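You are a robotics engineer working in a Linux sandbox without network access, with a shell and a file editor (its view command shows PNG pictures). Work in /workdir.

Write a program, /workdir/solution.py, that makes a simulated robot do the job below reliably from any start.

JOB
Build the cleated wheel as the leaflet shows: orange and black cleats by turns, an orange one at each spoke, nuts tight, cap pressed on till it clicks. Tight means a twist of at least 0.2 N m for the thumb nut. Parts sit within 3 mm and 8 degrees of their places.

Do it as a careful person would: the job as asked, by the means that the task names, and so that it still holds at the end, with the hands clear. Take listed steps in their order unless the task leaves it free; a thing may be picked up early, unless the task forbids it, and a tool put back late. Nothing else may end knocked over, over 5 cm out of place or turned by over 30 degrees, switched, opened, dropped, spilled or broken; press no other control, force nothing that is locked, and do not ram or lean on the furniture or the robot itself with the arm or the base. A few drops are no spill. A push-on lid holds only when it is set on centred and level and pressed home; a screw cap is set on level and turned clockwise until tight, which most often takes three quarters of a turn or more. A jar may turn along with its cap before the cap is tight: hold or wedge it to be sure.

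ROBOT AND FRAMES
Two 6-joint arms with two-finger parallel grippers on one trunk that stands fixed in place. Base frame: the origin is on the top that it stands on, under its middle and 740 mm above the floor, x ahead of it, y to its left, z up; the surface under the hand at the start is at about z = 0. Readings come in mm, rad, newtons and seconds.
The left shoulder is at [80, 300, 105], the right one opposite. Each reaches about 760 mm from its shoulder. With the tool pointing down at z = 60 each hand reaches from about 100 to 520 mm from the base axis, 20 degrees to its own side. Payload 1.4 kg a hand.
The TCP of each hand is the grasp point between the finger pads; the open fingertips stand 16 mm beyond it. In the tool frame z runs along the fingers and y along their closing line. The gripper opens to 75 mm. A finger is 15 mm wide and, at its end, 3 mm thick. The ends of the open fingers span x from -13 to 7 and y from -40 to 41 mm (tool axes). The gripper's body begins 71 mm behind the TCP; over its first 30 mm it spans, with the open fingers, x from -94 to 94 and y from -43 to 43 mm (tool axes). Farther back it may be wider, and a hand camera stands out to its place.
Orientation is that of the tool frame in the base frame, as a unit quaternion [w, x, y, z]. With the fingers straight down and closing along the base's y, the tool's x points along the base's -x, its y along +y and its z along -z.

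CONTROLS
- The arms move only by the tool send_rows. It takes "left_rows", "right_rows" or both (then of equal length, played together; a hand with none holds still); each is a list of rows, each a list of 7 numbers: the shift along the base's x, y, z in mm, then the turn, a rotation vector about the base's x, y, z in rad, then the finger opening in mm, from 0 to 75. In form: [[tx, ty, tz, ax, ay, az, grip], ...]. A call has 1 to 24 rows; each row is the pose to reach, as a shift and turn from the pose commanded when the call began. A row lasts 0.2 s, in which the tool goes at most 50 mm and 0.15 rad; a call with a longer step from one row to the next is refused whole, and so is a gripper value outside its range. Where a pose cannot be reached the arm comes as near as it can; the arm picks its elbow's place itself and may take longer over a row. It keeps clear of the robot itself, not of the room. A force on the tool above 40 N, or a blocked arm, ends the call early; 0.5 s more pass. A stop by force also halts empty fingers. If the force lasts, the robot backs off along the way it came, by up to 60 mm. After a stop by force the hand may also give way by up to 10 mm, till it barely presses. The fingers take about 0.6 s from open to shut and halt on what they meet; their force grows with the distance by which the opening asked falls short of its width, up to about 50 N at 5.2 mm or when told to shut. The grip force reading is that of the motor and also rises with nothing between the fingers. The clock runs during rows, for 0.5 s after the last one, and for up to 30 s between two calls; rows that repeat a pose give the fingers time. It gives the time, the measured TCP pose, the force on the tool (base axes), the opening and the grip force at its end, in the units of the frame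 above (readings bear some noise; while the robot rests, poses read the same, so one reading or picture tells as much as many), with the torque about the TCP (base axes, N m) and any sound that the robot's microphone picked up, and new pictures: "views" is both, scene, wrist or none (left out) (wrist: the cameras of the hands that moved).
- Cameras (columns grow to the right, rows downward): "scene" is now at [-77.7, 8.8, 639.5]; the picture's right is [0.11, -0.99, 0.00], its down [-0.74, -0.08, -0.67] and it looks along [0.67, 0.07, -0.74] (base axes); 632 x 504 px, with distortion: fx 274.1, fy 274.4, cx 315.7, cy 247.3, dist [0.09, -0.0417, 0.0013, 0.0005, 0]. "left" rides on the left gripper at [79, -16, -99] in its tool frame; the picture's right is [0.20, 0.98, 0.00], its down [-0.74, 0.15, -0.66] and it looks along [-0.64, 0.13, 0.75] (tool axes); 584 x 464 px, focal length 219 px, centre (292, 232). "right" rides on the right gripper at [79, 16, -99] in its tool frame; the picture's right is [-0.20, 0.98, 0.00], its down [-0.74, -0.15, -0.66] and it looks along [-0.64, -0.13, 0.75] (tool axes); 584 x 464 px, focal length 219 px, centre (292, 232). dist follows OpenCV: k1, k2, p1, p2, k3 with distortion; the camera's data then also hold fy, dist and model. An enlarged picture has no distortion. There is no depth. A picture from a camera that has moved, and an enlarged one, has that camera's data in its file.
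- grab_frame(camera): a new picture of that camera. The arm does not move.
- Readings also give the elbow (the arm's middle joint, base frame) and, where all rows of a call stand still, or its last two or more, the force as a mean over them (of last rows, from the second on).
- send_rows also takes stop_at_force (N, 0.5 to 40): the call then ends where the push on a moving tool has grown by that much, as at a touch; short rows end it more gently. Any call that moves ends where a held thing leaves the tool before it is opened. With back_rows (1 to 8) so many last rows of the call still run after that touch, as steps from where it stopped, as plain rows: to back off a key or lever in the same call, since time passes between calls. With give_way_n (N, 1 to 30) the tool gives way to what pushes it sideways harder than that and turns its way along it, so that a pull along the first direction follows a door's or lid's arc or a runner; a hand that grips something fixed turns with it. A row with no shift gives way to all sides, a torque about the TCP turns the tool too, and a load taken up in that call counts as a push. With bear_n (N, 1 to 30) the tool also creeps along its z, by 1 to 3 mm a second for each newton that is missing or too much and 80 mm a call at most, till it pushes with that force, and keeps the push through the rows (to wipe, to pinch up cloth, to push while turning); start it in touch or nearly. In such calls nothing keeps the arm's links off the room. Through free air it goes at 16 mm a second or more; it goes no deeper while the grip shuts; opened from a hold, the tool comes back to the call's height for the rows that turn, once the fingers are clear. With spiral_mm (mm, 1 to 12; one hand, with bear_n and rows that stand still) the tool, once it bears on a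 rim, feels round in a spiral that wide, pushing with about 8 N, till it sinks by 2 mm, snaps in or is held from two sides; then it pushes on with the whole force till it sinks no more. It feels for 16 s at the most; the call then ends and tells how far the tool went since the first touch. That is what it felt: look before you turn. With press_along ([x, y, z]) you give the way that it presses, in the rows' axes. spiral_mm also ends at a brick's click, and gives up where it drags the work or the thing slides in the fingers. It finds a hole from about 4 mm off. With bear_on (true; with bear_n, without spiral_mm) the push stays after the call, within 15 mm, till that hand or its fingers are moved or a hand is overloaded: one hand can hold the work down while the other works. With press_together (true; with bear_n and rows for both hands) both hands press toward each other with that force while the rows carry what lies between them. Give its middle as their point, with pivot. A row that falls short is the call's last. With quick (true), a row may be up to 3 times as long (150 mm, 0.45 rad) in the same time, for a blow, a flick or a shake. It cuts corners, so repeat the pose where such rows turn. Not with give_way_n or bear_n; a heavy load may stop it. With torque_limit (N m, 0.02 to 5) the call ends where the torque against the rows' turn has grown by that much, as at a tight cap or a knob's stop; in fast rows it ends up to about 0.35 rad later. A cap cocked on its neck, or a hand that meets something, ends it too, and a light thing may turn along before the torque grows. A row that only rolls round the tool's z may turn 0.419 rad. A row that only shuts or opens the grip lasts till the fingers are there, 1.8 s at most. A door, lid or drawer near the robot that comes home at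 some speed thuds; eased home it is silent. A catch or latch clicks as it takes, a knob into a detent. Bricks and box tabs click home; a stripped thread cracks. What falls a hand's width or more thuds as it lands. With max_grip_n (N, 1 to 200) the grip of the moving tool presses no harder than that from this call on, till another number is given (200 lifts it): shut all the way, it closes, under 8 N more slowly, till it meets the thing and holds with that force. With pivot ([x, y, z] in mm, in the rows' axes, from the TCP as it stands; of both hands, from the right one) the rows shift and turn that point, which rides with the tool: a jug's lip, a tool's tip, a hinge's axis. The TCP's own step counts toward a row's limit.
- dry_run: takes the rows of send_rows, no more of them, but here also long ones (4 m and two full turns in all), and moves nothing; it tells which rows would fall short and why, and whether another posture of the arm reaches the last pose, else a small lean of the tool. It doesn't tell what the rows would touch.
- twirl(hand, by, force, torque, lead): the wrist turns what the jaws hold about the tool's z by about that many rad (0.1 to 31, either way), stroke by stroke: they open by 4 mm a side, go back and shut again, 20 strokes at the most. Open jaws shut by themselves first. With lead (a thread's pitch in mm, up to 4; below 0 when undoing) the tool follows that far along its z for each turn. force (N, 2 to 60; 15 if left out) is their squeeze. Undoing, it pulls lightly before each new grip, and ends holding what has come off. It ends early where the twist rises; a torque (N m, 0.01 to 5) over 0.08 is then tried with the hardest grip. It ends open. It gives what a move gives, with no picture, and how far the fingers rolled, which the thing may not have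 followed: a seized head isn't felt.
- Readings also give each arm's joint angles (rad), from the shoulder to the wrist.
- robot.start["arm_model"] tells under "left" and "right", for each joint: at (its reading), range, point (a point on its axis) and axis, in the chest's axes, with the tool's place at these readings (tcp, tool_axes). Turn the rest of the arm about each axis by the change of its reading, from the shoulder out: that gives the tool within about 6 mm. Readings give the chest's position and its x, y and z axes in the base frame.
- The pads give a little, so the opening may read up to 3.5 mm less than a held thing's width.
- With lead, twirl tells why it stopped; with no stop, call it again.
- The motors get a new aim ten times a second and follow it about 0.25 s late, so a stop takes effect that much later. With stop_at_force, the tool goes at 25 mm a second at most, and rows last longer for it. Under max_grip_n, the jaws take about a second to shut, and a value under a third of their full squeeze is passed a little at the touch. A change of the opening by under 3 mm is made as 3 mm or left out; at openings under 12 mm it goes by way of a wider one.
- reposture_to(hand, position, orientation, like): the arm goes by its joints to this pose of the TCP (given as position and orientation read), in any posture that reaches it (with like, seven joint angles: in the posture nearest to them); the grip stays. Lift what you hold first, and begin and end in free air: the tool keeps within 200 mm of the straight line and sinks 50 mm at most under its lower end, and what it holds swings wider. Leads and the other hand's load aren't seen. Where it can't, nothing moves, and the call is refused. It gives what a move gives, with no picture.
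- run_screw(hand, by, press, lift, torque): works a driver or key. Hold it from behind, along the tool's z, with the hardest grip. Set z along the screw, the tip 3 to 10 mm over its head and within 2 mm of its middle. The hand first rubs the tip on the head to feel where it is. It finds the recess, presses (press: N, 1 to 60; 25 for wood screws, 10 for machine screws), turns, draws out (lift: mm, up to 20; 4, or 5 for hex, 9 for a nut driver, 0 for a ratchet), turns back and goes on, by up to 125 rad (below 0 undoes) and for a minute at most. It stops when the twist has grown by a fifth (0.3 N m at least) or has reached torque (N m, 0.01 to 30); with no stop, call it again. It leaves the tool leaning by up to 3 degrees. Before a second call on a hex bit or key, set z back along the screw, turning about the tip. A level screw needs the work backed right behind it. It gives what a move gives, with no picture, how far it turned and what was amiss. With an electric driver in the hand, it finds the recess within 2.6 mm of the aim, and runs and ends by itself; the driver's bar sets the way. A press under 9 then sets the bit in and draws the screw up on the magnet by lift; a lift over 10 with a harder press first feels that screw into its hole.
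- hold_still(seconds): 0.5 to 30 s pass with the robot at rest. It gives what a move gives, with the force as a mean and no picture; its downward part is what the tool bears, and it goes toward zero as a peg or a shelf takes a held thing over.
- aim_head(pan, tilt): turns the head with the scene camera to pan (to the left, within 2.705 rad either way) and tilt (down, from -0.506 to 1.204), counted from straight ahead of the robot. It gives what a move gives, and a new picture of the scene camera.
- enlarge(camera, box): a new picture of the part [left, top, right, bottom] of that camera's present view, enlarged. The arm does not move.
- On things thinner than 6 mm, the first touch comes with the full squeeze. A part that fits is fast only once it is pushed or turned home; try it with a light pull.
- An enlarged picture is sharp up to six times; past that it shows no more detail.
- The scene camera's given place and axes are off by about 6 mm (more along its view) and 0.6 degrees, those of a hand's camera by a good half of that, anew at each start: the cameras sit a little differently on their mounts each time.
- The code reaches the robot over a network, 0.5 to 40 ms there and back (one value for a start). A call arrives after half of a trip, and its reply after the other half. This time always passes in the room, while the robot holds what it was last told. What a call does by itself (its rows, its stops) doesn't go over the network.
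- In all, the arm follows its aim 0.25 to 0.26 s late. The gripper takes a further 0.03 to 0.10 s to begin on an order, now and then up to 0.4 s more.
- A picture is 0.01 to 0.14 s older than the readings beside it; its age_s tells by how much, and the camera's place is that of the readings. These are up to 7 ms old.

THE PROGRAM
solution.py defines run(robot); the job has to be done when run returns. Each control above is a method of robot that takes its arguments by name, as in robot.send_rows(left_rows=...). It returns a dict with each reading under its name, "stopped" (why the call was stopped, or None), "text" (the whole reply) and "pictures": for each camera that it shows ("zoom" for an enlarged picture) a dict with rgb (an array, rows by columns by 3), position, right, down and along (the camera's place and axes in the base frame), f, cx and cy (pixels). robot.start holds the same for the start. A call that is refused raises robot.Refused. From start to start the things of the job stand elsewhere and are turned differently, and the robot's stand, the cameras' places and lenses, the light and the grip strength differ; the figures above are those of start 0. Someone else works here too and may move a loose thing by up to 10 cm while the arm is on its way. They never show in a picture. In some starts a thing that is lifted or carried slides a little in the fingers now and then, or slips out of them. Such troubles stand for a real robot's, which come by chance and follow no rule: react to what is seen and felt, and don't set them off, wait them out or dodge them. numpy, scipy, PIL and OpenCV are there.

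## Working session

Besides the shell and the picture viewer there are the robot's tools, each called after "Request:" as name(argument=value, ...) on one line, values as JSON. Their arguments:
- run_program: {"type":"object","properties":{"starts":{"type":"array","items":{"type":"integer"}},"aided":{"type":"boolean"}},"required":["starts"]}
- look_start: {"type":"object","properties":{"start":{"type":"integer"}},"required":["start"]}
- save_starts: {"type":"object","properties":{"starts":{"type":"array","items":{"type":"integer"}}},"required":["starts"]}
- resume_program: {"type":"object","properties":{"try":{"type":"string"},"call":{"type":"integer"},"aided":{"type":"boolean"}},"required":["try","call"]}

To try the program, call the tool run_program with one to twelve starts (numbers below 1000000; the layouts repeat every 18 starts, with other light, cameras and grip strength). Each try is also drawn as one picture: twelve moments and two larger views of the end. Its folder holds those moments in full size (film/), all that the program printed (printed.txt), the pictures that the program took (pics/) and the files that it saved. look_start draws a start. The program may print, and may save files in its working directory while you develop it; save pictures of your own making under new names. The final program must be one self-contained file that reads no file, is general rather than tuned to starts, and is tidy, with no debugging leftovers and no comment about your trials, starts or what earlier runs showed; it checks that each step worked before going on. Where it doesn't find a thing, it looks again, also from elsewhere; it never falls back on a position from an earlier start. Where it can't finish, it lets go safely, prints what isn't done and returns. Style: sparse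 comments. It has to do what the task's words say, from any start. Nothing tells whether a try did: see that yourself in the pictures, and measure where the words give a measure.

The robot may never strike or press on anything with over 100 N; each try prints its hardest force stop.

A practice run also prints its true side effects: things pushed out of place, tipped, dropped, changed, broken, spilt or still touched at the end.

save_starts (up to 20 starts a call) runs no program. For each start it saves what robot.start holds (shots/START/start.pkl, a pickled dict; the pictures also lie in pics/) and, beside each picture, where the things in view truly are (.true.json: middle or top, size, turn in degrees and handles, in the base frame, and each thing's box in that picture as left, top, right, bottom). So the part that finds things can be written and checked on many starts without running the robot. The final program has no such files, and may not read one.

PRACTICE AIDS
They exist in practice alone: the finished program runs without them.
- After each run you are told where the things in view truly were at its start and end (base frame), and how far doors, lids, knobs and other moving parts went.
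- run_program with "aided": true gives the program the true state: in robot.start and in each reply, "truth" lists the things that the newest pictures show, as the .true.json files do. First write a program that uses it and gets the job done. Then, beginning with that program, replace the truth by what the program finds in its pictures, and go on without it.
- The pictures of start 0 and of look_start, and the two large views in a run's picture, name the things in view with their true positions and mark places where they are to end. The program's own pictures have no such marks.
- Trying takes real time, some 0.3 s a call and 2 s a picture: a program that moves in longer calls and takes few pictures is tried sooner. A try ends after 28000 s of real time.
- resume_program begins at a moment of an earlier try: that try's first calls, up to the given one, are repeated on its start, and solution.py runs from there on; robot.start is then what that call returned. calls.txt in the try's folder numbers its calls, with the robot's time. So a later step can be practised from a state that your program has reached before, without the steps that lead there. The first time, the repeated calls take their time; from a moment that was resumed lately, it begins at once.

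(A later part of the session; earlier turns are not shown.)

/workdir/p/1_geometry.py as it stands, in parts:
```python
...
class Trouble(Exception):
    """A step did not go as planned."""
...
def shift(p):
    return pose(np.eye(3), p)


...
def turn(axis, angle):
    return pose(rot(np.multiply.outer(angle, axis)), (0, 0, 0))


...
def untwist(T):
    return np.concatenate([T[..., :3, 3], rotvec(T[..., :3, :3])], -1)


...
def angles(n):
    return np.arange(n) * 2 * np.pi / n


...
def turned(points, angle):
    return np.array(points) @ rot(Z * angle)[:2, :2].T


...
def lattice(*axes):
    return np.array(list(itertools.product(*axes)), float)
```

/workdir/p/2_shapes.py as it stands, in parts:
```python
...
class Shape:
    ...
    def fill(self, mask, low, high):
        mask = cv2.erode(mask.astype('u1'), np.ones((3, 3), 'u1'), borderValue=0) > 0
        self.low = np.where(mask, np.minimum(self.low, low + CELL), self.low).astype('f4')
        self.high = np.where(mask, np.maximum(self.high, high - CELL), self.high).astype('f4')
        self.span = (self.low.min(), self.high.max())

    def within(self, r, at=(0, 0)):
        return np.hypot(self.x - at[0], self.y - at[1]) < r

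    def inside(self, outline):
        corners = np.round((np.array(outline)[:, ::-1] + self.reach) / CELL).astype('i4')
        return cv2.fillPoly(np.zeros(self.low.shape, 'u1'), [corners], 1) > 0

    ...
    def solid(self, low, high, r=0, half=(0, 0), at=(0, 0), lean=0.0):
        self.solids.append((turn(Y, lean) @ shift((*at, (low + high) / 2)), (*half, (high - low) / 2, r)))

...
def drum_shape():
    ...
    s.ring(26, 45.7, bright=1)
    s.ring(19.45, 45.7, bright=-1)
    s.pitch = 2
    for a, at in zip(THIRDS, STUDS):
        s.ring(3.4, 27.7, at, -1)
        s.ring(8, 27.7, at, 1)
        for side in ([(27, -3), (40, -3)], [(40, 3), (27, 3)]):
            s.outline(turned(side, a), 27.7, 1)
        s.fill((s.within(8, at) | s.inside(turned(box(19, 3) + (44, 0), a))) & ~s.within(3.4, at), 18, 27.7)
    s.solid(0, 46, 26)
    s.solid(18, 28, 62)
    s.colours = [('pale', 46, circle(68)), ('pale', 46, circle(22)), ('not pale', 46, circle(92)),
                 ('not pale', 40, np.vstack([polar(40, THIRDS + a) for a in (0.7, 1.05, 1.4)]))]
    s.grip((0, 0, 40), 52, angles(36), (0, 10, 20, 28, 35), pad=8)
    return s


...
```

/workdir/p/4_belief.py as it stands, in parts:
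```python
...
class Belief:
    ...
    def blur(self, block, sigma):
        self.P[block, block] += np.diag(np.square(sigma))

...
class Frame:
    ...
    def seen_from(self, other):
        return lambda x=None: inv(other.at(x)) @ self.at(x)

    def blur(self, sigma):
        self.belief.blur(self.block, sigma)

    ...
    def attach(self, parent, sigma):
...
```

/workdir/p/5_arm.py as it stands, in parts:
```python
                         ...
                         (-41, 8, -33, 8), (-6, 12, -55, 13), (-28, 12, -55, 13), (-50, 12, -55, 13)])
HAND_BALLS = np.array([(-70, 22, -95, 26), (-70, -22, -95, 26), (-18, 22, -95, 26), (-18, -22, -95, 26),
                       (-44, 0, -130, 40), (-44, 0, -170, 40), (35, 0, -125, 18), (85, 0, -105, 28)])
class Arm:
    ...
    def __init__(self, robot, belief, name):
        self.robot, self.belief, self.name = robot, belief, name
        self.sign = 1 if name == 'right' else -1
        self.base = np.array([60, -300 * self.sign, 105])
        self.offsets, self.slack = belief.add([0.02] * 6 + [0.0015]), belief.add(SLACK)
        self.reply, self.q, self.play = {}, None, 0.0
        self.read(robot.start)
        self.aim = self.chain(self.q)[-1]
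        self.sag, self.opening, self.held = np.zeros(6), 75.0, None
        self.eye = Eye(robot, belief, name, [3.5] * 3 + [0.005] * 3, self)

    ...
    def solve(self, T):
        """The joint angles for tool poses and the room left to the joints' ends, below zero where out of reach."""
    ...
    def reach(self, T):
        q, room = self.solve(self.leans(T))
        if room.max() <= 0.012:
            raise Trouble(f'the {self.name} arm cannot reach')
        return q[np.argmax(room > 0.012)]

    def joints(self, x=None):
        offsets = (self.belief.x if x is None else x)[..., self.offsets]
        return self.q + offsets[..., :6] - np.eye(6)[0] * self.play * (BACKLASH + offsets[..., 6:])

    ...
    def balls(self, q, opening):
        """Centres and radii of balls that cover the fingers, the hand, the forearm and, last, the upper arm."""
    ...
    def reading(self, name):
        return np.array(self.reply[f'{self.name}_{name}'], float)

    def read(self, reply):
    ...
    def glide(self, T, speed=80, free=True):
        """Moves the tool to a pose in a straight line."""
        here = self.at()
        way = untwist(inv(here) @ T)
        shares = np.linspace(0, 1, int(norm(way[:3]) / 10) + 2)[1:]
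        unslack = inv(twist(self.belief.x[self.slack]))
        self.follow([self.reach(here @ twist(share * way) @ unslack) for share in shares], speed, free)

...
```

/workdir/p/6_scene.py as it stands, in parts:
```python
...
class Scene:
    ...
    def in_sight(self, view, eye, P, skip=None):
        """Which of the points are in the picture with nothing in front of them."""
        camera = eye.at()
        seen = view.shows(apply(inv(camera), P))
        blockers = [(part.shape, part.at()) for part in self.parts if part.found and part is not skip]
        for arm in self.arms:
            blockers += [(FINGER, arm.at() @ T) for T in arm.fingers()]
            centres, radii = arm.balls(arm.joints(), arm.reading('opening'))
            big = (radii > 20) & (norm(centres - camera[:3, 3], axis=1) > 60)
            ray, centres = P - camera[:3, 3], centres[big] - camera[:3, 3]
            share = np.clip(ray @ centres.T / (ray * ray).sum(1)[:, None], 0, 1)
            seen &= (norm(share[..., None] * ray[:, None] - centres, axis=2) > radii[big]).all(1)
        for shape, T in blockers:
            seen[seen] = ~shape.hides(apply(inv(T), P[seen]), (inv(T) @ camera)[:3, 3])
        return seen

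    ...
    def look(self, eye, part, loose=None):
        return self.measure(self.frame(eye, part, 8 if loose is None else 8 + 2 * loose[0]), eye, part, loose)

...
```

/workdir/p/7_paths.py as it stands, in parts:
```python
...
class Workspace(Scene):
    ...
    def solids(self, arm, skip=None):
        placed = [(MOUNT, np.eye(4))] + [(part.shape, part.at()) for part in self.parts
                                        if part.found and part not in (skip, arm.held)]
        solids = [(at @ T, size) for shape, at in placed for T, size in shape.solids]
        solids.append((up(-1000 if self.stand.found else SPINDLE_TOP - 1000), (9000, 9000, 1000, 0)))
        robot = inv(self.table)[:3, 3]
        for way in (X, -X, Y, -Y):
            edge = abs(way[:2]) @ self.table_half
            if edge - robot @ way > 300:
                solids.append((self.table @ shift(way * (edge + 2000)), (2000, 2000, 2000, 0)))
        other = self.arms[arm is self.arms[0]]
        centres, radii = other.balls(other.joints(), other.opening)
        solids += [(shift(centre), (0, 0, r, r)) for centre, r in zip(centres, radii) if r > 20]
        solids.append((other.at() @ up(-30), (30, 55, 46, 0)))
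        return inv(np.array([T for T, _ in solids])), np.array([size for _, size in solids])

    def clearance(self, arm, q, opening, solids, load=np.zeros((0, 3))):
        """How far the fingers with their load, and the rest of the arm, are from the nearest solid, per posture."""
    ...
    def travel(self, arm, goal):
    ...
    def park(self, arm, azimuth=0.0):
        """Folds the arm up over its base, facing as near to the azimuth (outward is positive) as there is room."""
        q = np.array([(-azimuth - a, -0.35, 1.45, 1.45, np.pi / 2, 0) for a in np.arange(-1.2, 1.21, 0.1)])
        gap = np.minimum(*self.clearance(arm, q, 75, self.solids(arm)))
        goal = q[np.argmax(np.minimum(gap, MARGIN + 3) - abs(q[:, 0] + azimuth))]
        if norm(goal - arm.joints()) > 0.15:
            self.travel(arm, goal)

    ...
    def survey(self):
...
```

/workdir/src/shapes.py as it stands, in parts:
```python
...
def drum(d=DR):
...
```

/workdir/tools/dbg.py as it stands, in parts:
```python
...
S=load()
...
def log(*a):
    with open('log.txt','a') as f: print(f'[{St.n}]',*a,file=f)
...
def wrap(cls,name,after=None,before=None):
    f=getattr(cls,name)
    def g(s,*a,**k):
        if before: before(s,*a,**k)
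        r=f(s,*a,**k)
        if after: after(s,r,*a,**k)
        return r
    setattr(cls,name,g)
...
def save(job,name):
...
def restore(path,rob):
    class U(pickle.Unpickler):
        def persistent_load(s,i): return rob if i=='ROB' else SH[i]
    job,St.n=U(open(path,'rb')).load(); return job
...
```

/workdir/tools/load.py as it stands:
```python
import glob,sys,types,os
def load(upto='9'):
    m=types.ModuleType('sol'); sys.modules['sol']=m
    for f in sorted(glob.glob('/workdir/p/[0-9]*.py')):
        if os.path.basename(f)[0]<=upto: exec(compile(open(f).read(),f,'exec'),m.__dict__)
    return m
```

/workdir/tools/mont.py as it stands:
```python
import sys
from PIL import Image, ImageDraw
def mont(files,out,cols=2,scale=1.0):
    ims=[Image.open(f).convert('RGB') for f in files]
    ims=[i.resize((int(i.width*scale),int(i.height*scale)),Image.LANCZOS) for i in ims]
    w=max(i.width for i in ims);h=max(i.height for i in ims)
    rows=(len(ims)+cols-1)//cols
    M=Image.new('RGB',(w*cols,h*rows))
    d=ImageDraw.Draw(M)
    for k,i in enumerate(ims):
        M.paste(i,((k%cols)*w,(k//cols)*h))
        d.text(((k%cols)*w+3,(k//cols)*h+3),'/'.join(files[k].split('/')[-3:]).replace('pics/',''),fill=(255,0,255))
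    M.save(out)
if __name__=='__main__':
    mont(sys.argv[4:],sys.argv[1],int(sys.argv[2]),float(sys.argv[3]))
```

View /workdir/runs/009_start0/film.png

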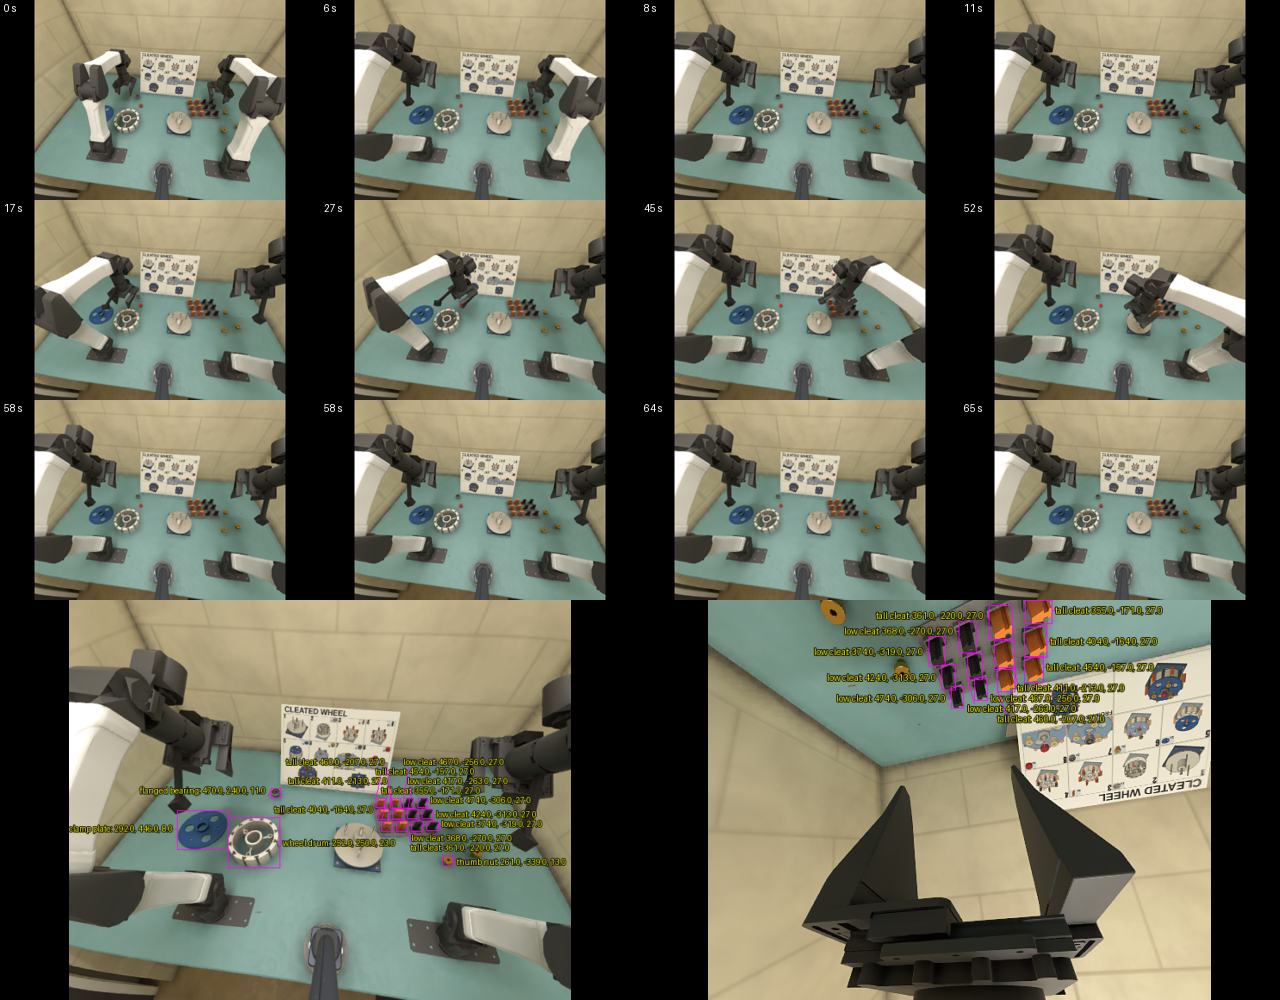

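```bash
cd /workdir/p && cat > 8_job.py <<'E'
# ---------------------------------------------------------------- the job

NUDGED = np.array([8, 8, 0, 0, 0, 0.1])
SLIPPED = np.array([2.5, 2.5, 2.5, 0.06, 0.06, 0.06])
GRIPPED = [0.7, 0.7, 0.4, 0.012, 0.012, 0.03]
SEATED = [0.4, 0.4, 0.3, 0.003, 0.003, 0.01]
FINGER_ROOM = 14


class Seat:
    """Where a part belongs on its holder, in all its equivalent turns.

    over, entry and release are heights above that place: to come in at, to first meet the holder at, to let go at.
    """

    def __init__(self, holder, T, turns, over, entry, release=0.0):
        self.holder, self.poses = holder, T @ turn(Z, angles(turns))
        self.over, self.entry, self.release = over, entry, release
        self.local = self.poses[0]

    def at(self, x=None):
        return self.holder.at(x) @ self.local


class Job(Workspace):
    def grip_costs(self, arm, part, poses, heights, allowed=True):
        """The cost of each grip on the part at each pose, raised by each of the heights; infinite where it won't do."""
        shape = part.shape
        q, room = arm.solve(up(heights)[:, None, None] @ poses[:, None] @ shape.grips)
        room = room.min(0)
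        cost = np.full(room.shape, np.inf)
        i, k = np.nonzero((room > 0.03) & allowed)
        solids = self.solids(arm, part)
        for i, k in zip(*(np.array_split(index, len(index) // 500 + 1) for index in (i, k) if len(index))):
            fingers, hand = self.clearance(arm, q[0, i, k], shape.widths[k] + FINGER_ROOM, solids)
            strain = 0.04 / room[i, k] + 1 / np.maximum(fingers, 1) + 5 / np.maximum(hand, 5)
            cost[i, k] = np.where((fingers > 1) & (hand > 10), strain, np.inf)
        return cost

    def plan(self, part, seat):
        """The cheapest way to take the part straight to its seat: cost, arm, grip and turn."""
        plans = []
        for arm in self.arms:
            cost = self.grip_costs(arm, part, part.at()[None], [0, 15]) + part.shape.costs
            cost = cost + self.grip_costs(arm, part, seat.holder.at() @ seat.poses, [seat.release, seat.over], np.isfinite(cost))
            i, k = np.unravel_index(cost.argmin(), cost.shape)
            plans.append((cost[i, k], arm, k, seat.poses[i]))
        return min(plans, key=lambda plan: plan[0])

    def pick(self, arm, part, k):
        grip, width = part.shape.grips[k], part.shape.widths[k]
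        self.park(self.arms[arm is self.arms[0]], 0.3)
        arm.opening = width + FINGER_ROOM
        self.travel(arm, arm.reach(up(50) @ part.at() @ grip))
        if part.parent is self.rack:
            self.look(arm.eye, self.rack, NUDGED)
        for height in (22, 0):
            if not self.look(arm.eye, part, NUDGED):
                raise Trouble(f'the {part.shape.name} is not where it was')
            arm.glide(up(height) @ part.at() @ grip)
        self.look(arm.eye, part)
        arm.grip(0)
        if abs(arm.reading('opening') - width + 1.2) > 3.5:
            raise Trouble(f'missed the {part.shape.name}')
        part.attach(arm, GRIPPED)
        part.local = shift(-Y * (part.local @ grip)[1, 3]) @ part.local
        arm.held = part
        arm.glide(up(60) @ arm.at())
        self.look(arm.eye, part, SLIPPED)

    def carry(self, arm, T, speed=80, free=True):
        arm.glide(T @ inv(arm.held.seen_from(arm)()), speed, free)

    def align(self, arm, part, seat, height, tolerance):
        for n in range(8):
            part.blur(0.3 * np.array(GRIPPED))
            self.look(arm.eye, seat.holder)
            self.look(arm.eye, part)
            if part.shape.period and part.shape.reach > 50:
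                self.look(self.head, seat.holder)
                self.look(self.head, part)
            miss = untwist(part.seen_from(seat)())
            self.note('miss', miss * (1, 1, 1, 1000, 1000, 1000))
            if abs(miss[2] - height) < 2 and norm(miss[:2]) < tolerance:
                return
            self.carry(arm, seat.at() @ up(height), 40)

    def insert(self, arm, part, seat):
        self.travel(arm, arm.reach(seat.at() @ up(seat.over + 10) @ inv(part.seen_from(arm)())))
        self.look(arm.eye, part, SLIPPED)
        self.align(arm, part, seat, seat.over, 3)
        for attempt in range(6):
            self.carry(arm, seat.at() @ up(seat.entry + 4), 40)
            self.align(arm, part, seat, seat.entry + 4, 0.6)
            self.carry(arm, seat.at() @ up(seat.entry - 10), 20, free=False)
            miss = untwist(part.seen_from(seat)())
            self.note('PECK', miss * (1, 1, 1, 1000, 1000, 1000))
            if miss[2] < seat.entry - 5:
                break
        else:
            raise Trouble(f'the {part.shape.name} does not go in')
        self.carry(arm, seat.at() @ up(seat.release or -4), 30, free=False)
        self.note('DOWN', untwist(part.seen_from(seat)()) * (1, 1, 1, 1000, 1000, 1000))
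        self.look(arm.eye, part, SLIPPED)
        arm.grip(arm.reading('opening') + 10)
        arm.held = None
        part.put(seat.local, SEATED, seat.holder)
        part.seat = seat
        arm.glide(up(50) @ arm.at())
        self.look(arm.eye, seat.holder)
        self.look(arm.eye, part, [0, 0, 10, 0, 0, 0])
        self.note('SEATED', untwist(part.seen_from(seat)()) * (1, 1, 1, 1000, 1000, 1000))

    def install(self, part, seat):
        cost, arm, k, seat.local = self.plan(part, seat)
        self.note('PLAN', part.shape.name, cost, arm.name, k, np.degrees(np.arccos(-part.shape.grips[k][2, 2])))
        if not np.isfinite(cost):
            raise Trouble(f'no grip for the {part.shape.name}')
        self.pick(arm, part, k)
        self.insert(arm, part, seat)

    def note(self, *words):
        pass
E
cat >> /workdir/tools/dbg.py <<'E'
S.Job.note=lambda s,*a:log(*a)
wrap(S.Arm,'grip',lambda s,r,*a,**k:log('  grip',s.name,a,s.reading('opening'),s.reading('grip_force')))
E
cat > /workdir/solution.py <<'E'
import sys; sys.path.insert(0,'/workdir/tools')
def run(robot):
    import dbg
    from dbg import S,log,np
    @dbg.guard
    def main(r):
        job=S.Job(r)
        job.survey()
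        dbg.save(job,'survey')
        job.install(job.drum,S.Seat(job.stand,S.up(34),3,92,48.5))
        dbg.save(job,'drum')
        for c,k in zip(job.cleats[:3],(1,5,9)):
            job.install(c,S.Seat(job.drum,S.turn(S.Z,k*np.pi/6)@S.shift((66.1,0,0)),1,54,46,20))
            dbg.save(job,'cleat')
    main(robot)
E
```

```text
(no output)
```

Request:
run_program(starts=[0], aided=true)

```text
start 0: the program ran to its end; ended at 98 s after 81 calls; force stops 0; side effects: none; picture: runs/010_start0/film.png
truly, at the start (base frame, mm): wheel drum middle [252.0, 250.0, 23.0], turned -95.0 degrees; tall cleat middle [355.0, -171.0, 27.0], turned -82.0 degrees; low cleat middle [368.0, -270.0, 27.0], turned -82.0 degrees; tall cleat middle [361.0, -220.0, 27.0], turned -82.0 degrees; low cleat middle [374.0, -319.0, 27.0], turned -82.0 degrees; tall cleat middle [404.0, -164.0, 27.0], turned -82.0 degrees; low cleat middle [417.0, -263.0, 27.0], turned -82.0 degrees; tall cleat middle [411.0, -213.0, 27.0], turned -82.0 degrees; low cleat middle [424.0, -313.0, 27.0], turned -82.0 degrees; tall cleat middle [454.0, -157.0, 27.0], turned -82.0 degrees; low cleat middle [467.0, -256.0, 27.0], turned -82.0 degrees; tall cleat middle [460.0, -207.0, 27.0], turned -82.0 degrees; low cleat middle [474.0, -306.0, 27.0], turned -82.0 degrees; clamp plate middle [292.0, 446.0, 8.0], turned -114.0 degrees; flanged bearing middle [470.0, 240.0, 11.0], turned -83.0 degrees; thumb nut middle [261.0, -339.0, 13.0], turned -65.0 degrees
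truly, at the end (base frame, mm): wheel drum middle [275.0, -75.0, 58.0], turned -90.0 degrees; tall cleat middle [355.0, -171.0, 27.0], turned -82.0 degrees; low cleat middle [368.0, -270.0, 27.0], turned -82.0 degrees; tall cleat middle [361.0, -220.0, 27.0], turned -82.0 degrees; low cleat middle [374.0, -319.0, 27.0], turned -82.0 degrees; tall cleat middle [404.0, -164.0, 27.0], turned -82.0 degrees; low cleat middle [417.0, -263.0, 27.0], turned -82.0 degrees; tall cleat middle [411.0, -213.0, 27.0], turned -82.0 degrees; low cleat middle [424.0, -313.0, 27.0], turned -82.0 degrees; tall cleat middle [454.0, -157.0, 27.0], turned -82.0 degrees; low cleat middle [467.0, -256.0, 27.0], turned -82.0 degrees; tall cleat middle [460.0, -207.0, 27.0], turned -82.0 degrees; low cleat middle [474.0, -306.0, 27.0], turned -82.0 degrees; clamp plate middle [292.0, 446.0, 8.0], turned -114.0 degrees; flanged bearing middle [470.0, 240.0, 11.0], turned -83.0 degrees; thumb nut middle [261.0, -339.0, 13.0], turned -65.0 degrees
Traceback (most recent call last):
  File "/workdir/tools/dbg.py", line 73, in run
    try: f(Rob(robot))
         ~^^^^^^^^^^^^
  File "solution.py", line 13, in main
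    job.install(c,S.Seat(job.drum,S.turn(S.Z,k*np.pi/6)@S.shift((66.1,0,0)),1,54,46,20))
    ~~~~~~~~~~~^^^^^^^^^^^^^^^^^^^^^^^^^^^^^^^^^^^^^^^^^^^^^^^^^^^^^^^^^^^^^^^^^^^^^^^^^
  File "/workdir/p/8_job.py", line 118, in install
    raise Trouble(f'no grip for the {part.shape.name}')
sol.Trouble: no grip for the orange cleat
```

```bash
cd /workdir && sed -n '/CHECKPOINT survey/,/CHECKPOINT drum/p' runs/010_start0/log.txt | tr -s ' ' | cut -c1-150; cat > tools/ov.py <<'E'
import sys,glob; sys.path.insert(0,'/workdir/tools')
from mont import mont
d=glob.glob(f'/workdir/runs/{sys.argv[1]}*')[0]
mont([f'{d}/ov/{int(k):03d}.jpg' for k in sys.argv[4:]],'/workdir/tmp/a.png',int(sys.argv[2]),float(sys.argv[3]))
E
```

```text
[38] CHECKPOINT survey 38 cpu 18
[38] PLAN drum 1.4330425164779543 left 77 20.000000000000085
[39] move right 1 [ 268. -364. 294.] err [ 2. -2.4 -0.8] [ 2. 13. -6. 0. 11. -6.] F [1. 1.1 0.6]
[40] move left 1 [249. 256. 97.] err [1.1 1.2 1.3] [-7. -2. -4. 2. -1. -7.] F [1.5 0.5 1.2]
[41] match#43 left drum sup 0.83 n 603 chi 3.1 [ 1.5 0.7 0. 5.6 -11.2 0.2]
[41] match#44 left drum loose sup 0.83 n 603 chi 2.8 [ 1.5 0.7 0. 5.6 -11.1 0.1]
[42] move left 3 [249. 256. 69.] err [-0.4 0.3 -1.9] [ 5. 5. 4. -3. 7. 1.] F [-0.7 0.5 0.8]
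[43] match#45 left drum sup 0.80 n 568 chi 1.7 [ 0.5 -0.4 -0.2 3.3 -3.4 -0.5]
[43] match#46 left drum loose sup 0.80 n 568 chi 0.8 [ 0.5 -0.4 -0.2 3.1 -3.6 -0.5]
[44] move left 3 [249. 256. 47.] err [-1.2 0.5 0.1] [ 0. 6. -5. 11. 1. -5.] F [0.1 0. 0.1]
[45] match#47 left drum sup 0.74 n 509 chi 2.1 [ 0.5 0.3 0.2 2.4 -4.5 -2.3]
[46] grip left (0,) 51.3 50.7
[47] move left 6 [247. 256. 106.] err [-2.1 0.4 -2.2] [-0. -1. 9. 0. -0. -0.] F [ 0.2 0.3 -3.2]
[48] match#48 left drum sup 0.71 n 518 chi 0.2 [-0.3 0.4 -0. 1.7 -1.6 -1.9]
[48] match#49 left drum loose sup 0.71 n 518 chi 0.0 [-0.3 0.4 -0. 1.8 -1.6 -1.9]
[49] move left 2 [275. -69. 183.] err [ 0.4 -1. -0.1] [ -0. 16. -26. 18. -1. 0.] F [ 0.1 -0.3 -1.7]
[50] match#50 left drum sup 0.71 n 514 chi 0.0 [-0. 0. -0. 0.8 0.1 -0.1]
[50] match#51 left drum loose sup 0.71 n 514 chi 0.0 [-0. 0. -0. 1. 0.1 -0.2]
[51] match#52 left stand sup 0.57 n 118 chi 1.7 [ 2.1 -0.4 0.5 -1. -3.3 -1.9]
[52] match#53 left drum sup 0.70 n 507 chi 0.0 [-0. 0. -0. 0.5 -0.1 -0. ]
[53] match#54 scene stand sup 0.66 n 539 chi 1.1 [-0.3 -0.5 0.5 0.1 2.7 0.2]
[54] match#55 scene drum sup 0.63 n 500 chi 5.1 [ 0.3 1. -2.1 -12.1 5.7 -0.2]
[54] miss [ 0.37 -0.09 100.32 -13.7 -4.91 0.78]
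[55] move left 1 [275. -69. 174.] err [-1.8 1. -6. ] [ 3. 5. 14. -1. 2. 0.] F [ 0.9 -2.7 -0.6]
[56] match#56 left stand sup 0.58 n 123 chi 0.8 [ 0.5 -0.2 0.3 -0. -1.2 2. ]
[57] match#57 left drum sup 0.71 n 506 chi 0.0 [-0. -0. 0. 1.3 -0.4 -0.1]
[58] match#58 scene stand sup 0.66 n 562 chi 0.5 [-0.2 -0.3 0.5 -0.7 0.1 -0.6]
[59] match#59 scene drum sup 0.63 n 501 chi 1.1 [-0. 0.1 -0.4 -4.2 1.8 1.7]
[59] miss [ 2.73 -0.63 85.62 -11.79 -14.78 -1.49]
[60] move left 1 [275. -69. 174.] err [-1.3 1.6 -4. ] [ 0. 2. 10. 2. -0. 2.] F [ 0.2 0.5 -2.5]
[61] match#60 left stand sup 0.59 n 123 chi 0.5 [ 0.2 -0.1 0.2 -0.8 -0.9 1.8]
[62] match#61 left drum sup 0.71 n 506 chi 0.0 [ 0. -0. 0. 1.3 -0.6 -0.9]
[63] match#62 scene stand sup 0.67 n 557 chi 0.4 [-0.1 -0.2 0.4 -0.7 0.3 -0.5]
[64] match#63 scene drum sup 0.64 n 502 chi 1.1 [-0.3 0.1 0. -3. 1.2 0.9]
[64] miss [ 2.3 -0.99 87.96 -7.49 -13.26 0.81]
[65] move left 1 [274. -69. 174.] err [ 1.2 -2. -0.8] [ -1. -1. 7. -15. -1. 3.] F [-0.8 -0.4 -2.8]
[66] match#64 left stand sup 0.58 n 127 chi 0.4 [ 0.2 0. 0.2 -0.7 -0.8 1.3]
[67] match#65 left drum sup 0.71 n 506 chi 0.1 [ 0.1 -0. -0. 1.2 -0.7 -1. ]
[68] match#66 scene stand sup 0.66 n 548 chi 0.3 [-0.1 -0.2 0.3 -0.5 1. -0.1]
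[69] match#67 scene drum sup 0.62 n 508 chi 1.1 [ 0.1 -0. -0.4 -2.6 0.9 -0.9]
[69] miss [-2.06 1.41 90.96 5.5 6.97 1.45]
[70] move left 4 [274. -69. 134.] err [0.6 0.3 0.1] [-0. 5. -8. 7. 2. -3.] F [ 0.1 -1.2 -1.9]
[71] match#68 left stand sup 0.55 n 156 chi 0.8 [-0.1 0.6 0.5 -0.3 -0.7 1.1]
[72] match#69 left drum sup 0.70 n 505 chi 0.0 [ 0. -0. 0. 1.2 -0.9 0.4]
[73] match#70 scene stand sup 0.62 n 508 chi 0.2 [-0.1 -0.2 0.2 -0.6 -0.1 -0. ]
[74] match#71 scene drum sup 0.64 n 496 chi 0.3 [-0.1 -0.1 -0.1 -2.4 0.9 0.2]
[74] miss [-0.05 -0.27 52.44 -3.2 -3.05 -1.21]
[75] move left 2 [275. -69. 120.] err [-0.6 -0.1 -2.4] [-0. 1. 8. -7. -2. 6.] F [ 0.8 -0.9 -1.2]
[75] PECK [ 0.53 0.49 36.22 2.89 -4.1 5.47]
[76] move left 5 [274. -69. 78.] err [-0.3 0.5 3.7] [ 1. -6. -7. 10. 2. 1.] F [ 1.6 -0.7 2.7]
[76] DOWN [ 0.31 -0.2 -0.11 0.98 2.01 1.45]
[77] match#72 left drum sup 0.70 n 482 chi 0.1 [-0. 0.1 0. 0.8 -0.1 -0.5]
[77] match#73 left drum loose sup 0.71 n 482 chi 0.0 [-0. 0.1 0.1 1.5 0. -0.8]
[78] grip left (np.float64(61.3),) 61.5 0.1
[79] move left 6 [274. -69. 132.] err [ 1.4 -2.9 7.3] [ -0. -17. 0. -16. -2. 1.] F [-2.1 1.5 -0.8]
[80] match#74 left stand sup 0.53 n 352 chi 1.1 [ 0.8 -0.8 -0.1 -1.4 -1.5 1.5]
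[81] match#75 left drum sup 0.77 n 522 chi 1.3 [ 0.4 -0.2 -0.5 4.1 -0.7 0.6]
[81] match#76 left drum loose sup 0.77 n 522 chi 0.8 [ 0.4 -0.2 -0.5 4.2 -0.6 0.5]
[81] SEATED [ 0.35 -0.26 -0.22 2. 0.23 0.9 ]
[81] CHECKPOINT drum 81 cpu 24
```

```bash
cd /workdir && cat > tmp/t.py <<'E'
import sys,os; sys.path.insert(0,'/workdir/tools'); os.chdir('/workdir/tmp')
import dbg; from sol import *
job=dbg.restore('/workdir/runs/010_start0/ck/81.pkl',None)
arm=job.arms[1]; c=job.cleats[0]
for T,h in ((c.at(),[0,15]),(job.drum.at()@turn(Z,np.pi/6)@shift((66.1,0,0)),[20,54])):
    q,room=arm.solve(up(h)[:,None]@T@c.shape.grips)
    print(T[:3,3]); print(room.min(0).reshape(4,-1))
    print(np.hstack([a.reshape(4,-1).round(0) for a in job.clearance(arm,q[0],c.shape.widths+14,job.solids(arm,c))]))
M=np.array([[job.plan(c,Seat(job.drum,turn(Z,k*np.pi/6)@shift((66.1,0,0)),1,54,46,20))[0] for k in range(12)] for c in job.cleats]); print(M.round(1))
E
python3 tmp/t.py; python3 tools/ov.py 010 3 0.7 68 70 71
```

```text
[ 353.96 -153.7     4.01]
[[ 0.51  0.45  0.35  0.25  0.14  0.02 -0.12]
 [ 0.25  0.33  0.39  0.45  0.48  0.51  0.51]
 [-0.72 -0.75 -0.78 -0.81 -0.85 -0.89 -0.93]
 [-0.06  0.15  0.36  0.56  0.77  0.84  0.65]]
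[[  9.  14.  19.  21.  17.   9.   1.  28.  10. -13. -22. -15. -19. -35.]
 [-12. -11.  -4.   4.  13.  21.  21. -42. -30. -14.  11.  31.  23.  -2.]
 [ -9.  -4.  -0.   6.  12.  12.  13.  11.   7.   9.  23.  32.  27.  13.]
 [ 11.  13.  12.  12.   9.   7.   2.  41.  43.  32.  26.  16.   8.   9.]]
[209.04 -71.94  34.88]
[[ 0.28  0.17  0.06 -0.06 -0.18 -0.31 -0.44]
 [-0.04  0.06  0.15  0.24  0.31  0.37  0.41]
 [-0.14  0.    0.15  0.29  0.43  0.56  0.7 ]
 [-0.25 -0.33 -0.41 -0.49 -0.57 -0.65 -0.72]]
[[  5.   6.   5.   4.  -3. -12. -21. -44. -38. -29. -28. -44. -60. -62.]
 [-29. -27. -28. -21. -10.  -4.   2. -49. -65. -59. -36. -29. -10.  -2.]
 [ -3. -13. -23. -24. -26. -25. -25. -44. -43. -32. -31. -22. -22. -23.]
 [-13. -18. -24. -23. -25. -23. -28.  -5. -13. -29. -35. -39. -45. -33.]]
[[inf inf inf inf inf inf inf inf inf inf inf inf]
 [inf inf inf inf inf 3.7 inf inf inf inf inf inf]
 [inf inf inf inf inf 3.7 inf inf inf inf inf inf]
 [inf inf inf inf inf inf inf inf inf inf inf inf]
 [inf inf inf inf inf inf inf inf inf inf inf inf]
 [inf inf inf inf inf inf inf inf inf inf inf inf]
 [inf inf 4.1 inf inf inf inf inf inf inf inf inf]
 [inf inf 3.9 inf inf inf inf inf inf inf inf inf]
 [inf inf 4.  inf inf inf inf inf inf inf inf inf]
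 [inf inf inf inf inf inf inf inf inf inf inf inf]
 [inf inf inf inf inf inf inf inf inf inf inf inf]
 [inf inf inf inf inf inf inf inf inf inf inf inf]]
```

View /workdir/tmp/a.png

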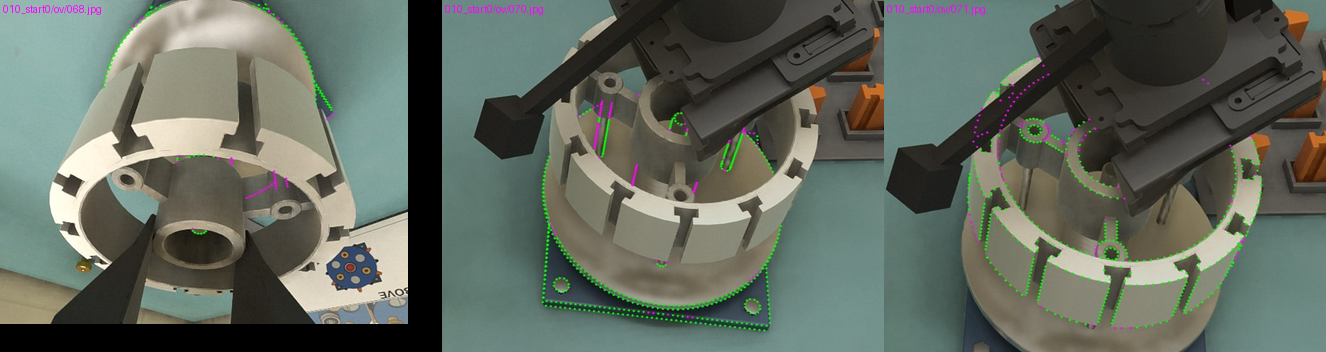

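```bash
cd /workdir && cat > tools/sub.py <<'E'
import glob
def sub(f,a,b,n=1):
    p=glob.glob(f'/workdir/p/{f}*.py')[0] if not f.startswith('/') else f
    s=open(p).read(); assert s.count(a)>=1,('missing',a[:60]); assert n==0 or s.count(a)==n,('count',s.count(a),a[:60])
    open(p,'w').write(s.replace(a,b))
def between(f,a,b,new):
    p=glob.glob(f'/workdir/p/{f}*.py')[0] if not f.startswith('/') else f
    s=open(p).read(); i=s.index(a); j=s.index(b,i+1) if b else len(s)
    open(p,'w').write(s[:i]+new+s[j:])
E
cat > tmp/e.py <<'E'
import sys; sys.path.insert(0,'/workdir/tools'); from sub import *
sub('2',"        s.fill((s.within(8, at) | s.inside(turned(box(19, 3) + (44, 0), a))) & ~s.within(3.4, at), 18, 27.7)","        s.fill((s.within(8, at) | s.inside(turned(box(19, 3) + (44, 0), a))) & ~s.within(3.4, at), 0, 27.7)")
sub('2',"s.solid(18, 28, 62)","s.solid(0, 28, 62)")
between('5',"HAND_BALLS =","\n\nclass","""HAND_BALLS = np.vstack([lattice((-78, -45, -12), (-27, 0, 27), [-87], [17]),
                        [(-44, 0, -125, 38), (-44, 0, -170, 38), (20, 0, -125, 14), (45, 0, -118, 14), (84, 0, -106, 30)]])
""")
sub('5',"self.offsets, self.slack = belief.add([0.02] * 6 + [0.0015]), belief.add(SLACK)","self.offsets, self.slack = belief.add([0.02] * 6 + [0.0015]), belief.add(SLACK)")
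sub('6',"big = (radii > 20) & (norm(centres - camera[:3, 3], axis=1) > 60)","big = (radii > 13) & (norm(centres - camera[:3, 3], axis=1) > 80)")
sub('7',"""        other = self.arms[arm is self.arms[0]]
        centres, radii = other.balls(other.joints(), other.opening)
        solids += [(shift(centre), (0, 0, r, r)) for centre, r in zip(centres, radii) if r > 20]
        solids.append((other.at() @ up(-30), (30, 55, 46, 0)))
""","""        if skip is None:
            other = self.arms[arm is self.arms[0]]
            centres, radii = other.balls(other.joints(), other.opening)
            solids += [(shift(centre), (0, 0, r, r)) for centre, r in zip(centres, radii) if r > 20]
            solids.append((other.at() @ shift((-44, 0, -45)), (50, 50, 61, 0)))
""")
E
python3 tmp/e.py; time python3 tmp/t.py | tail -17
```

```text
 [-0.25 -0.33 -0.41 -0.49 -0.57 -0.65 -0.72]]
[[  5.   6.   5.   4.   4.   4.   4.  47.  62. 119.  78.  33.  28.  16.]
 [  4.   4.   5.   6.   5.   4.   4.  26.  37.  51.  55.  43.  35.  29.]
 [  3.   3.   3.   4.   3.   3.   3.  69.  67.  66.  66.  67.  68.  68.]
 [  3.   3.   3.   4.   3.   3.   3.  69.  67.  66.  66.  67.  68.  68.]]
[[0.8 1.1 0.8 0.8 0.8 0.8 1.  1.1 1.2 1.2 1.2 1. ]
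 [0.8 0.8 0.8 0.8 0.8 0.8 0.9 1.1 1.1 1.1 1.1 0.9]
 [0.8 0.9 0.9 0.9 0.9 0.8 0.9 1.1 1.1 1.1 1.1 0.9]
 [0.8 0.9 0.8 0.8 0.8 0.8 0.9 1.  1.1 1.1 1.1 0.9]
 [0.7 0.8 0.8 0.8 0.8 0.7 0.9 1.  1.1 1.1 1.1 0.9]
 [0.8 0.8 0.8 0.8 0.8 0.8 0.9 1.  1.  1.  1.  0.9]
 [0.7 0.8 0.8 0.7 0.7 0.7 0.8 1.  1.  1.  1.  0.8]
 [0.7 0.8 0.8 0.8 0.8 0.7 0.8 1.  1.  1.  1.  0.8]
 [0.8 0.8 0.8 0.8 0.8 0.8 0.8 1.  1.  1.  1.  0.8]
 [0.7 0.8 0.7 0.7 0.7 0.7 0.8 1.  1.  1.  1.  0.8]
 [0.7 0.8 0.8 0.8 0.8 0.7 0.8 1.  1.  1.  1.  0.8]
 [0.8 0.8 0.8 0.8 0.8 0.8 0.8 1.  1.  1.  1.  0.8]]
real	0m1.874s
user	0m2.010s
sys	0m0.062s
```

```bash
cd /workdir && cat > solution.py <<'E'
import sys; sys.path.insert(0,'/workdir/tools')
def run(robot):
    import dbg
    from dbg import S,log,np
    @dbg.guard
    def main(r):
        job=dbg.restore('/workdir/runs/010_start0/ck/81.pkl',r)
        for c,k in zip(job.cleats,(1,3,5,7,9,11,0,2,4,6,8,10)):
            job.install(c,S.Seat(job.drum,S.turn(S.Z,k*np.pi/6)@S.shift((66.1,0,0)),1,54,46,20))
            dbg.save(job,'cleat')
    main(robot)
E
```

```text
(no output)
```

Request:
resume_program(try="010_start0", call=81)

```text
start 0: the program ran to its end; ended at 217 s after 154 calls; force stops 0; side effects: sand tall is still touched; picture: runs/011_start0/film.png
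truly, at the start (base frame, mm): wheel drum middle [252.0, 250.0, 23.0], turned -95.0 degrees; tall cleat middle [355.0, -171.0, 27.0], turned -82.0 degrees; low cleat middle [368.0, -270.0, 27.0], turned -82.0 degrees; tall cleat middle [361.0, -220.0, 27.0], turned -82.0 degrees; low cleat middle [374.0, -319.0, 27.0], turned -82.0 degrees; tall cleat middle [404.0, -164.0, 27.0], turned -82.0 degrees; low cleat middle [417.0, -263.0, 27.0], turned -82.0 degrees; tall cleat middle [411.0, -213.0, 27.0], turned -82.0 degrees; low cleat middle [424.0, -313.0, 27.0], turned -82.0 degrees; tall cleat middle [454.0, -157.0, 27.0], turned -82.0 degrees; low cleat middle [467.0, -256.0, 27.0], turned -82.0 degrees; tall cleat middle [460.0, -207.0, 27.0], turned -82.0 degrees; low cleat middle [474.0, -306.0, 27.0], turned -82.0 degrees; clamp plate middle [292.0, 446.0, 8.0], turned -114.0 degrees; flanged bearing middle [470.0, 240.0, 11.0], turned -83.0 degrees; thumb nut middle [261.0, -339.0, 13.0], turned -65.0 degrees
truly, at the end (base frame, mm): wheel drum middle [276.0, -75.0, 58.0], turned -90.0 degrees; tall cleat middle [198.0, -74.0, 58.0], turned 176.0 degrees; low cleat middle [368.0, -270.0, 27.0], turned -82.0 degrees; tall cleat middle [361.0, -220.0, 27.0], turned -82.0 degrees; low cleat middle [374.0, -319.0, 27.0], turned -82.0 degrees; tall cleat middle [231.0, -140.0, 104.0], turned -120.0 degrees; low cleat middle [417.0, -263.0, 27.0], turned -82.0 degrees; low cleat middle [424.0, -313.0, 27.0], turned -82.0 degrees; tall cleat middle [454.0, -157.0, 27.0], turned -82.0 degrees; low cleat middle [474.0, -306.0, 27.0], turned -82.0 degrees; clamp plate middle [292.0, 446.0, 8.0], turned -114.0 degrees; flanged bearing middle [470.0, 240.0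, 11.0], turned -83.0 degrees; thumb nut middle [261.0, -339.0, 13.0], turned -65.0 degrees; thumb nut middle [297.0, -429.0, 13.0], turned -59.0 degrees; thumb nut middle [397.0, -387.0, 13.0], turned -102.0 degrees; hub cap middle [391.0, 199.0, 8.0], turned -119.0 degrees
Traceback (most recent call last):
  File "/workdir/tools/dbg.py", line 73, in run
    try: f(Rob(robot))
         ~^^^^^^^^^^^^
  File "solution.py", line 9, in main
    job.install(c,S.Seat(job.drum,S.turn(S.Z,k*np.pi/6)@S.shift((66.1,0,0)),1,54,46,20))
    ~~~~~~~~~~~^^^^^^^^^^^^^^^^^^^^^^^^^^^^^^^^^^^^^^^^^^^^^^^^^^^^^^^^^^^^^^^^^^^^^^^^^
  File "/workdir/p/8_job.py", line 120, in install
    self.insert(arm, part, seat)
    ~~~~~~~~~~~^^^^^^^^^^^^^^^^^
  File "/workdir/p/8_job.py", line 101, in insert
    raise Trouble(f'the {part.shape.name} does not go in')
sol.Trouble: the orange cleat does not go in
```

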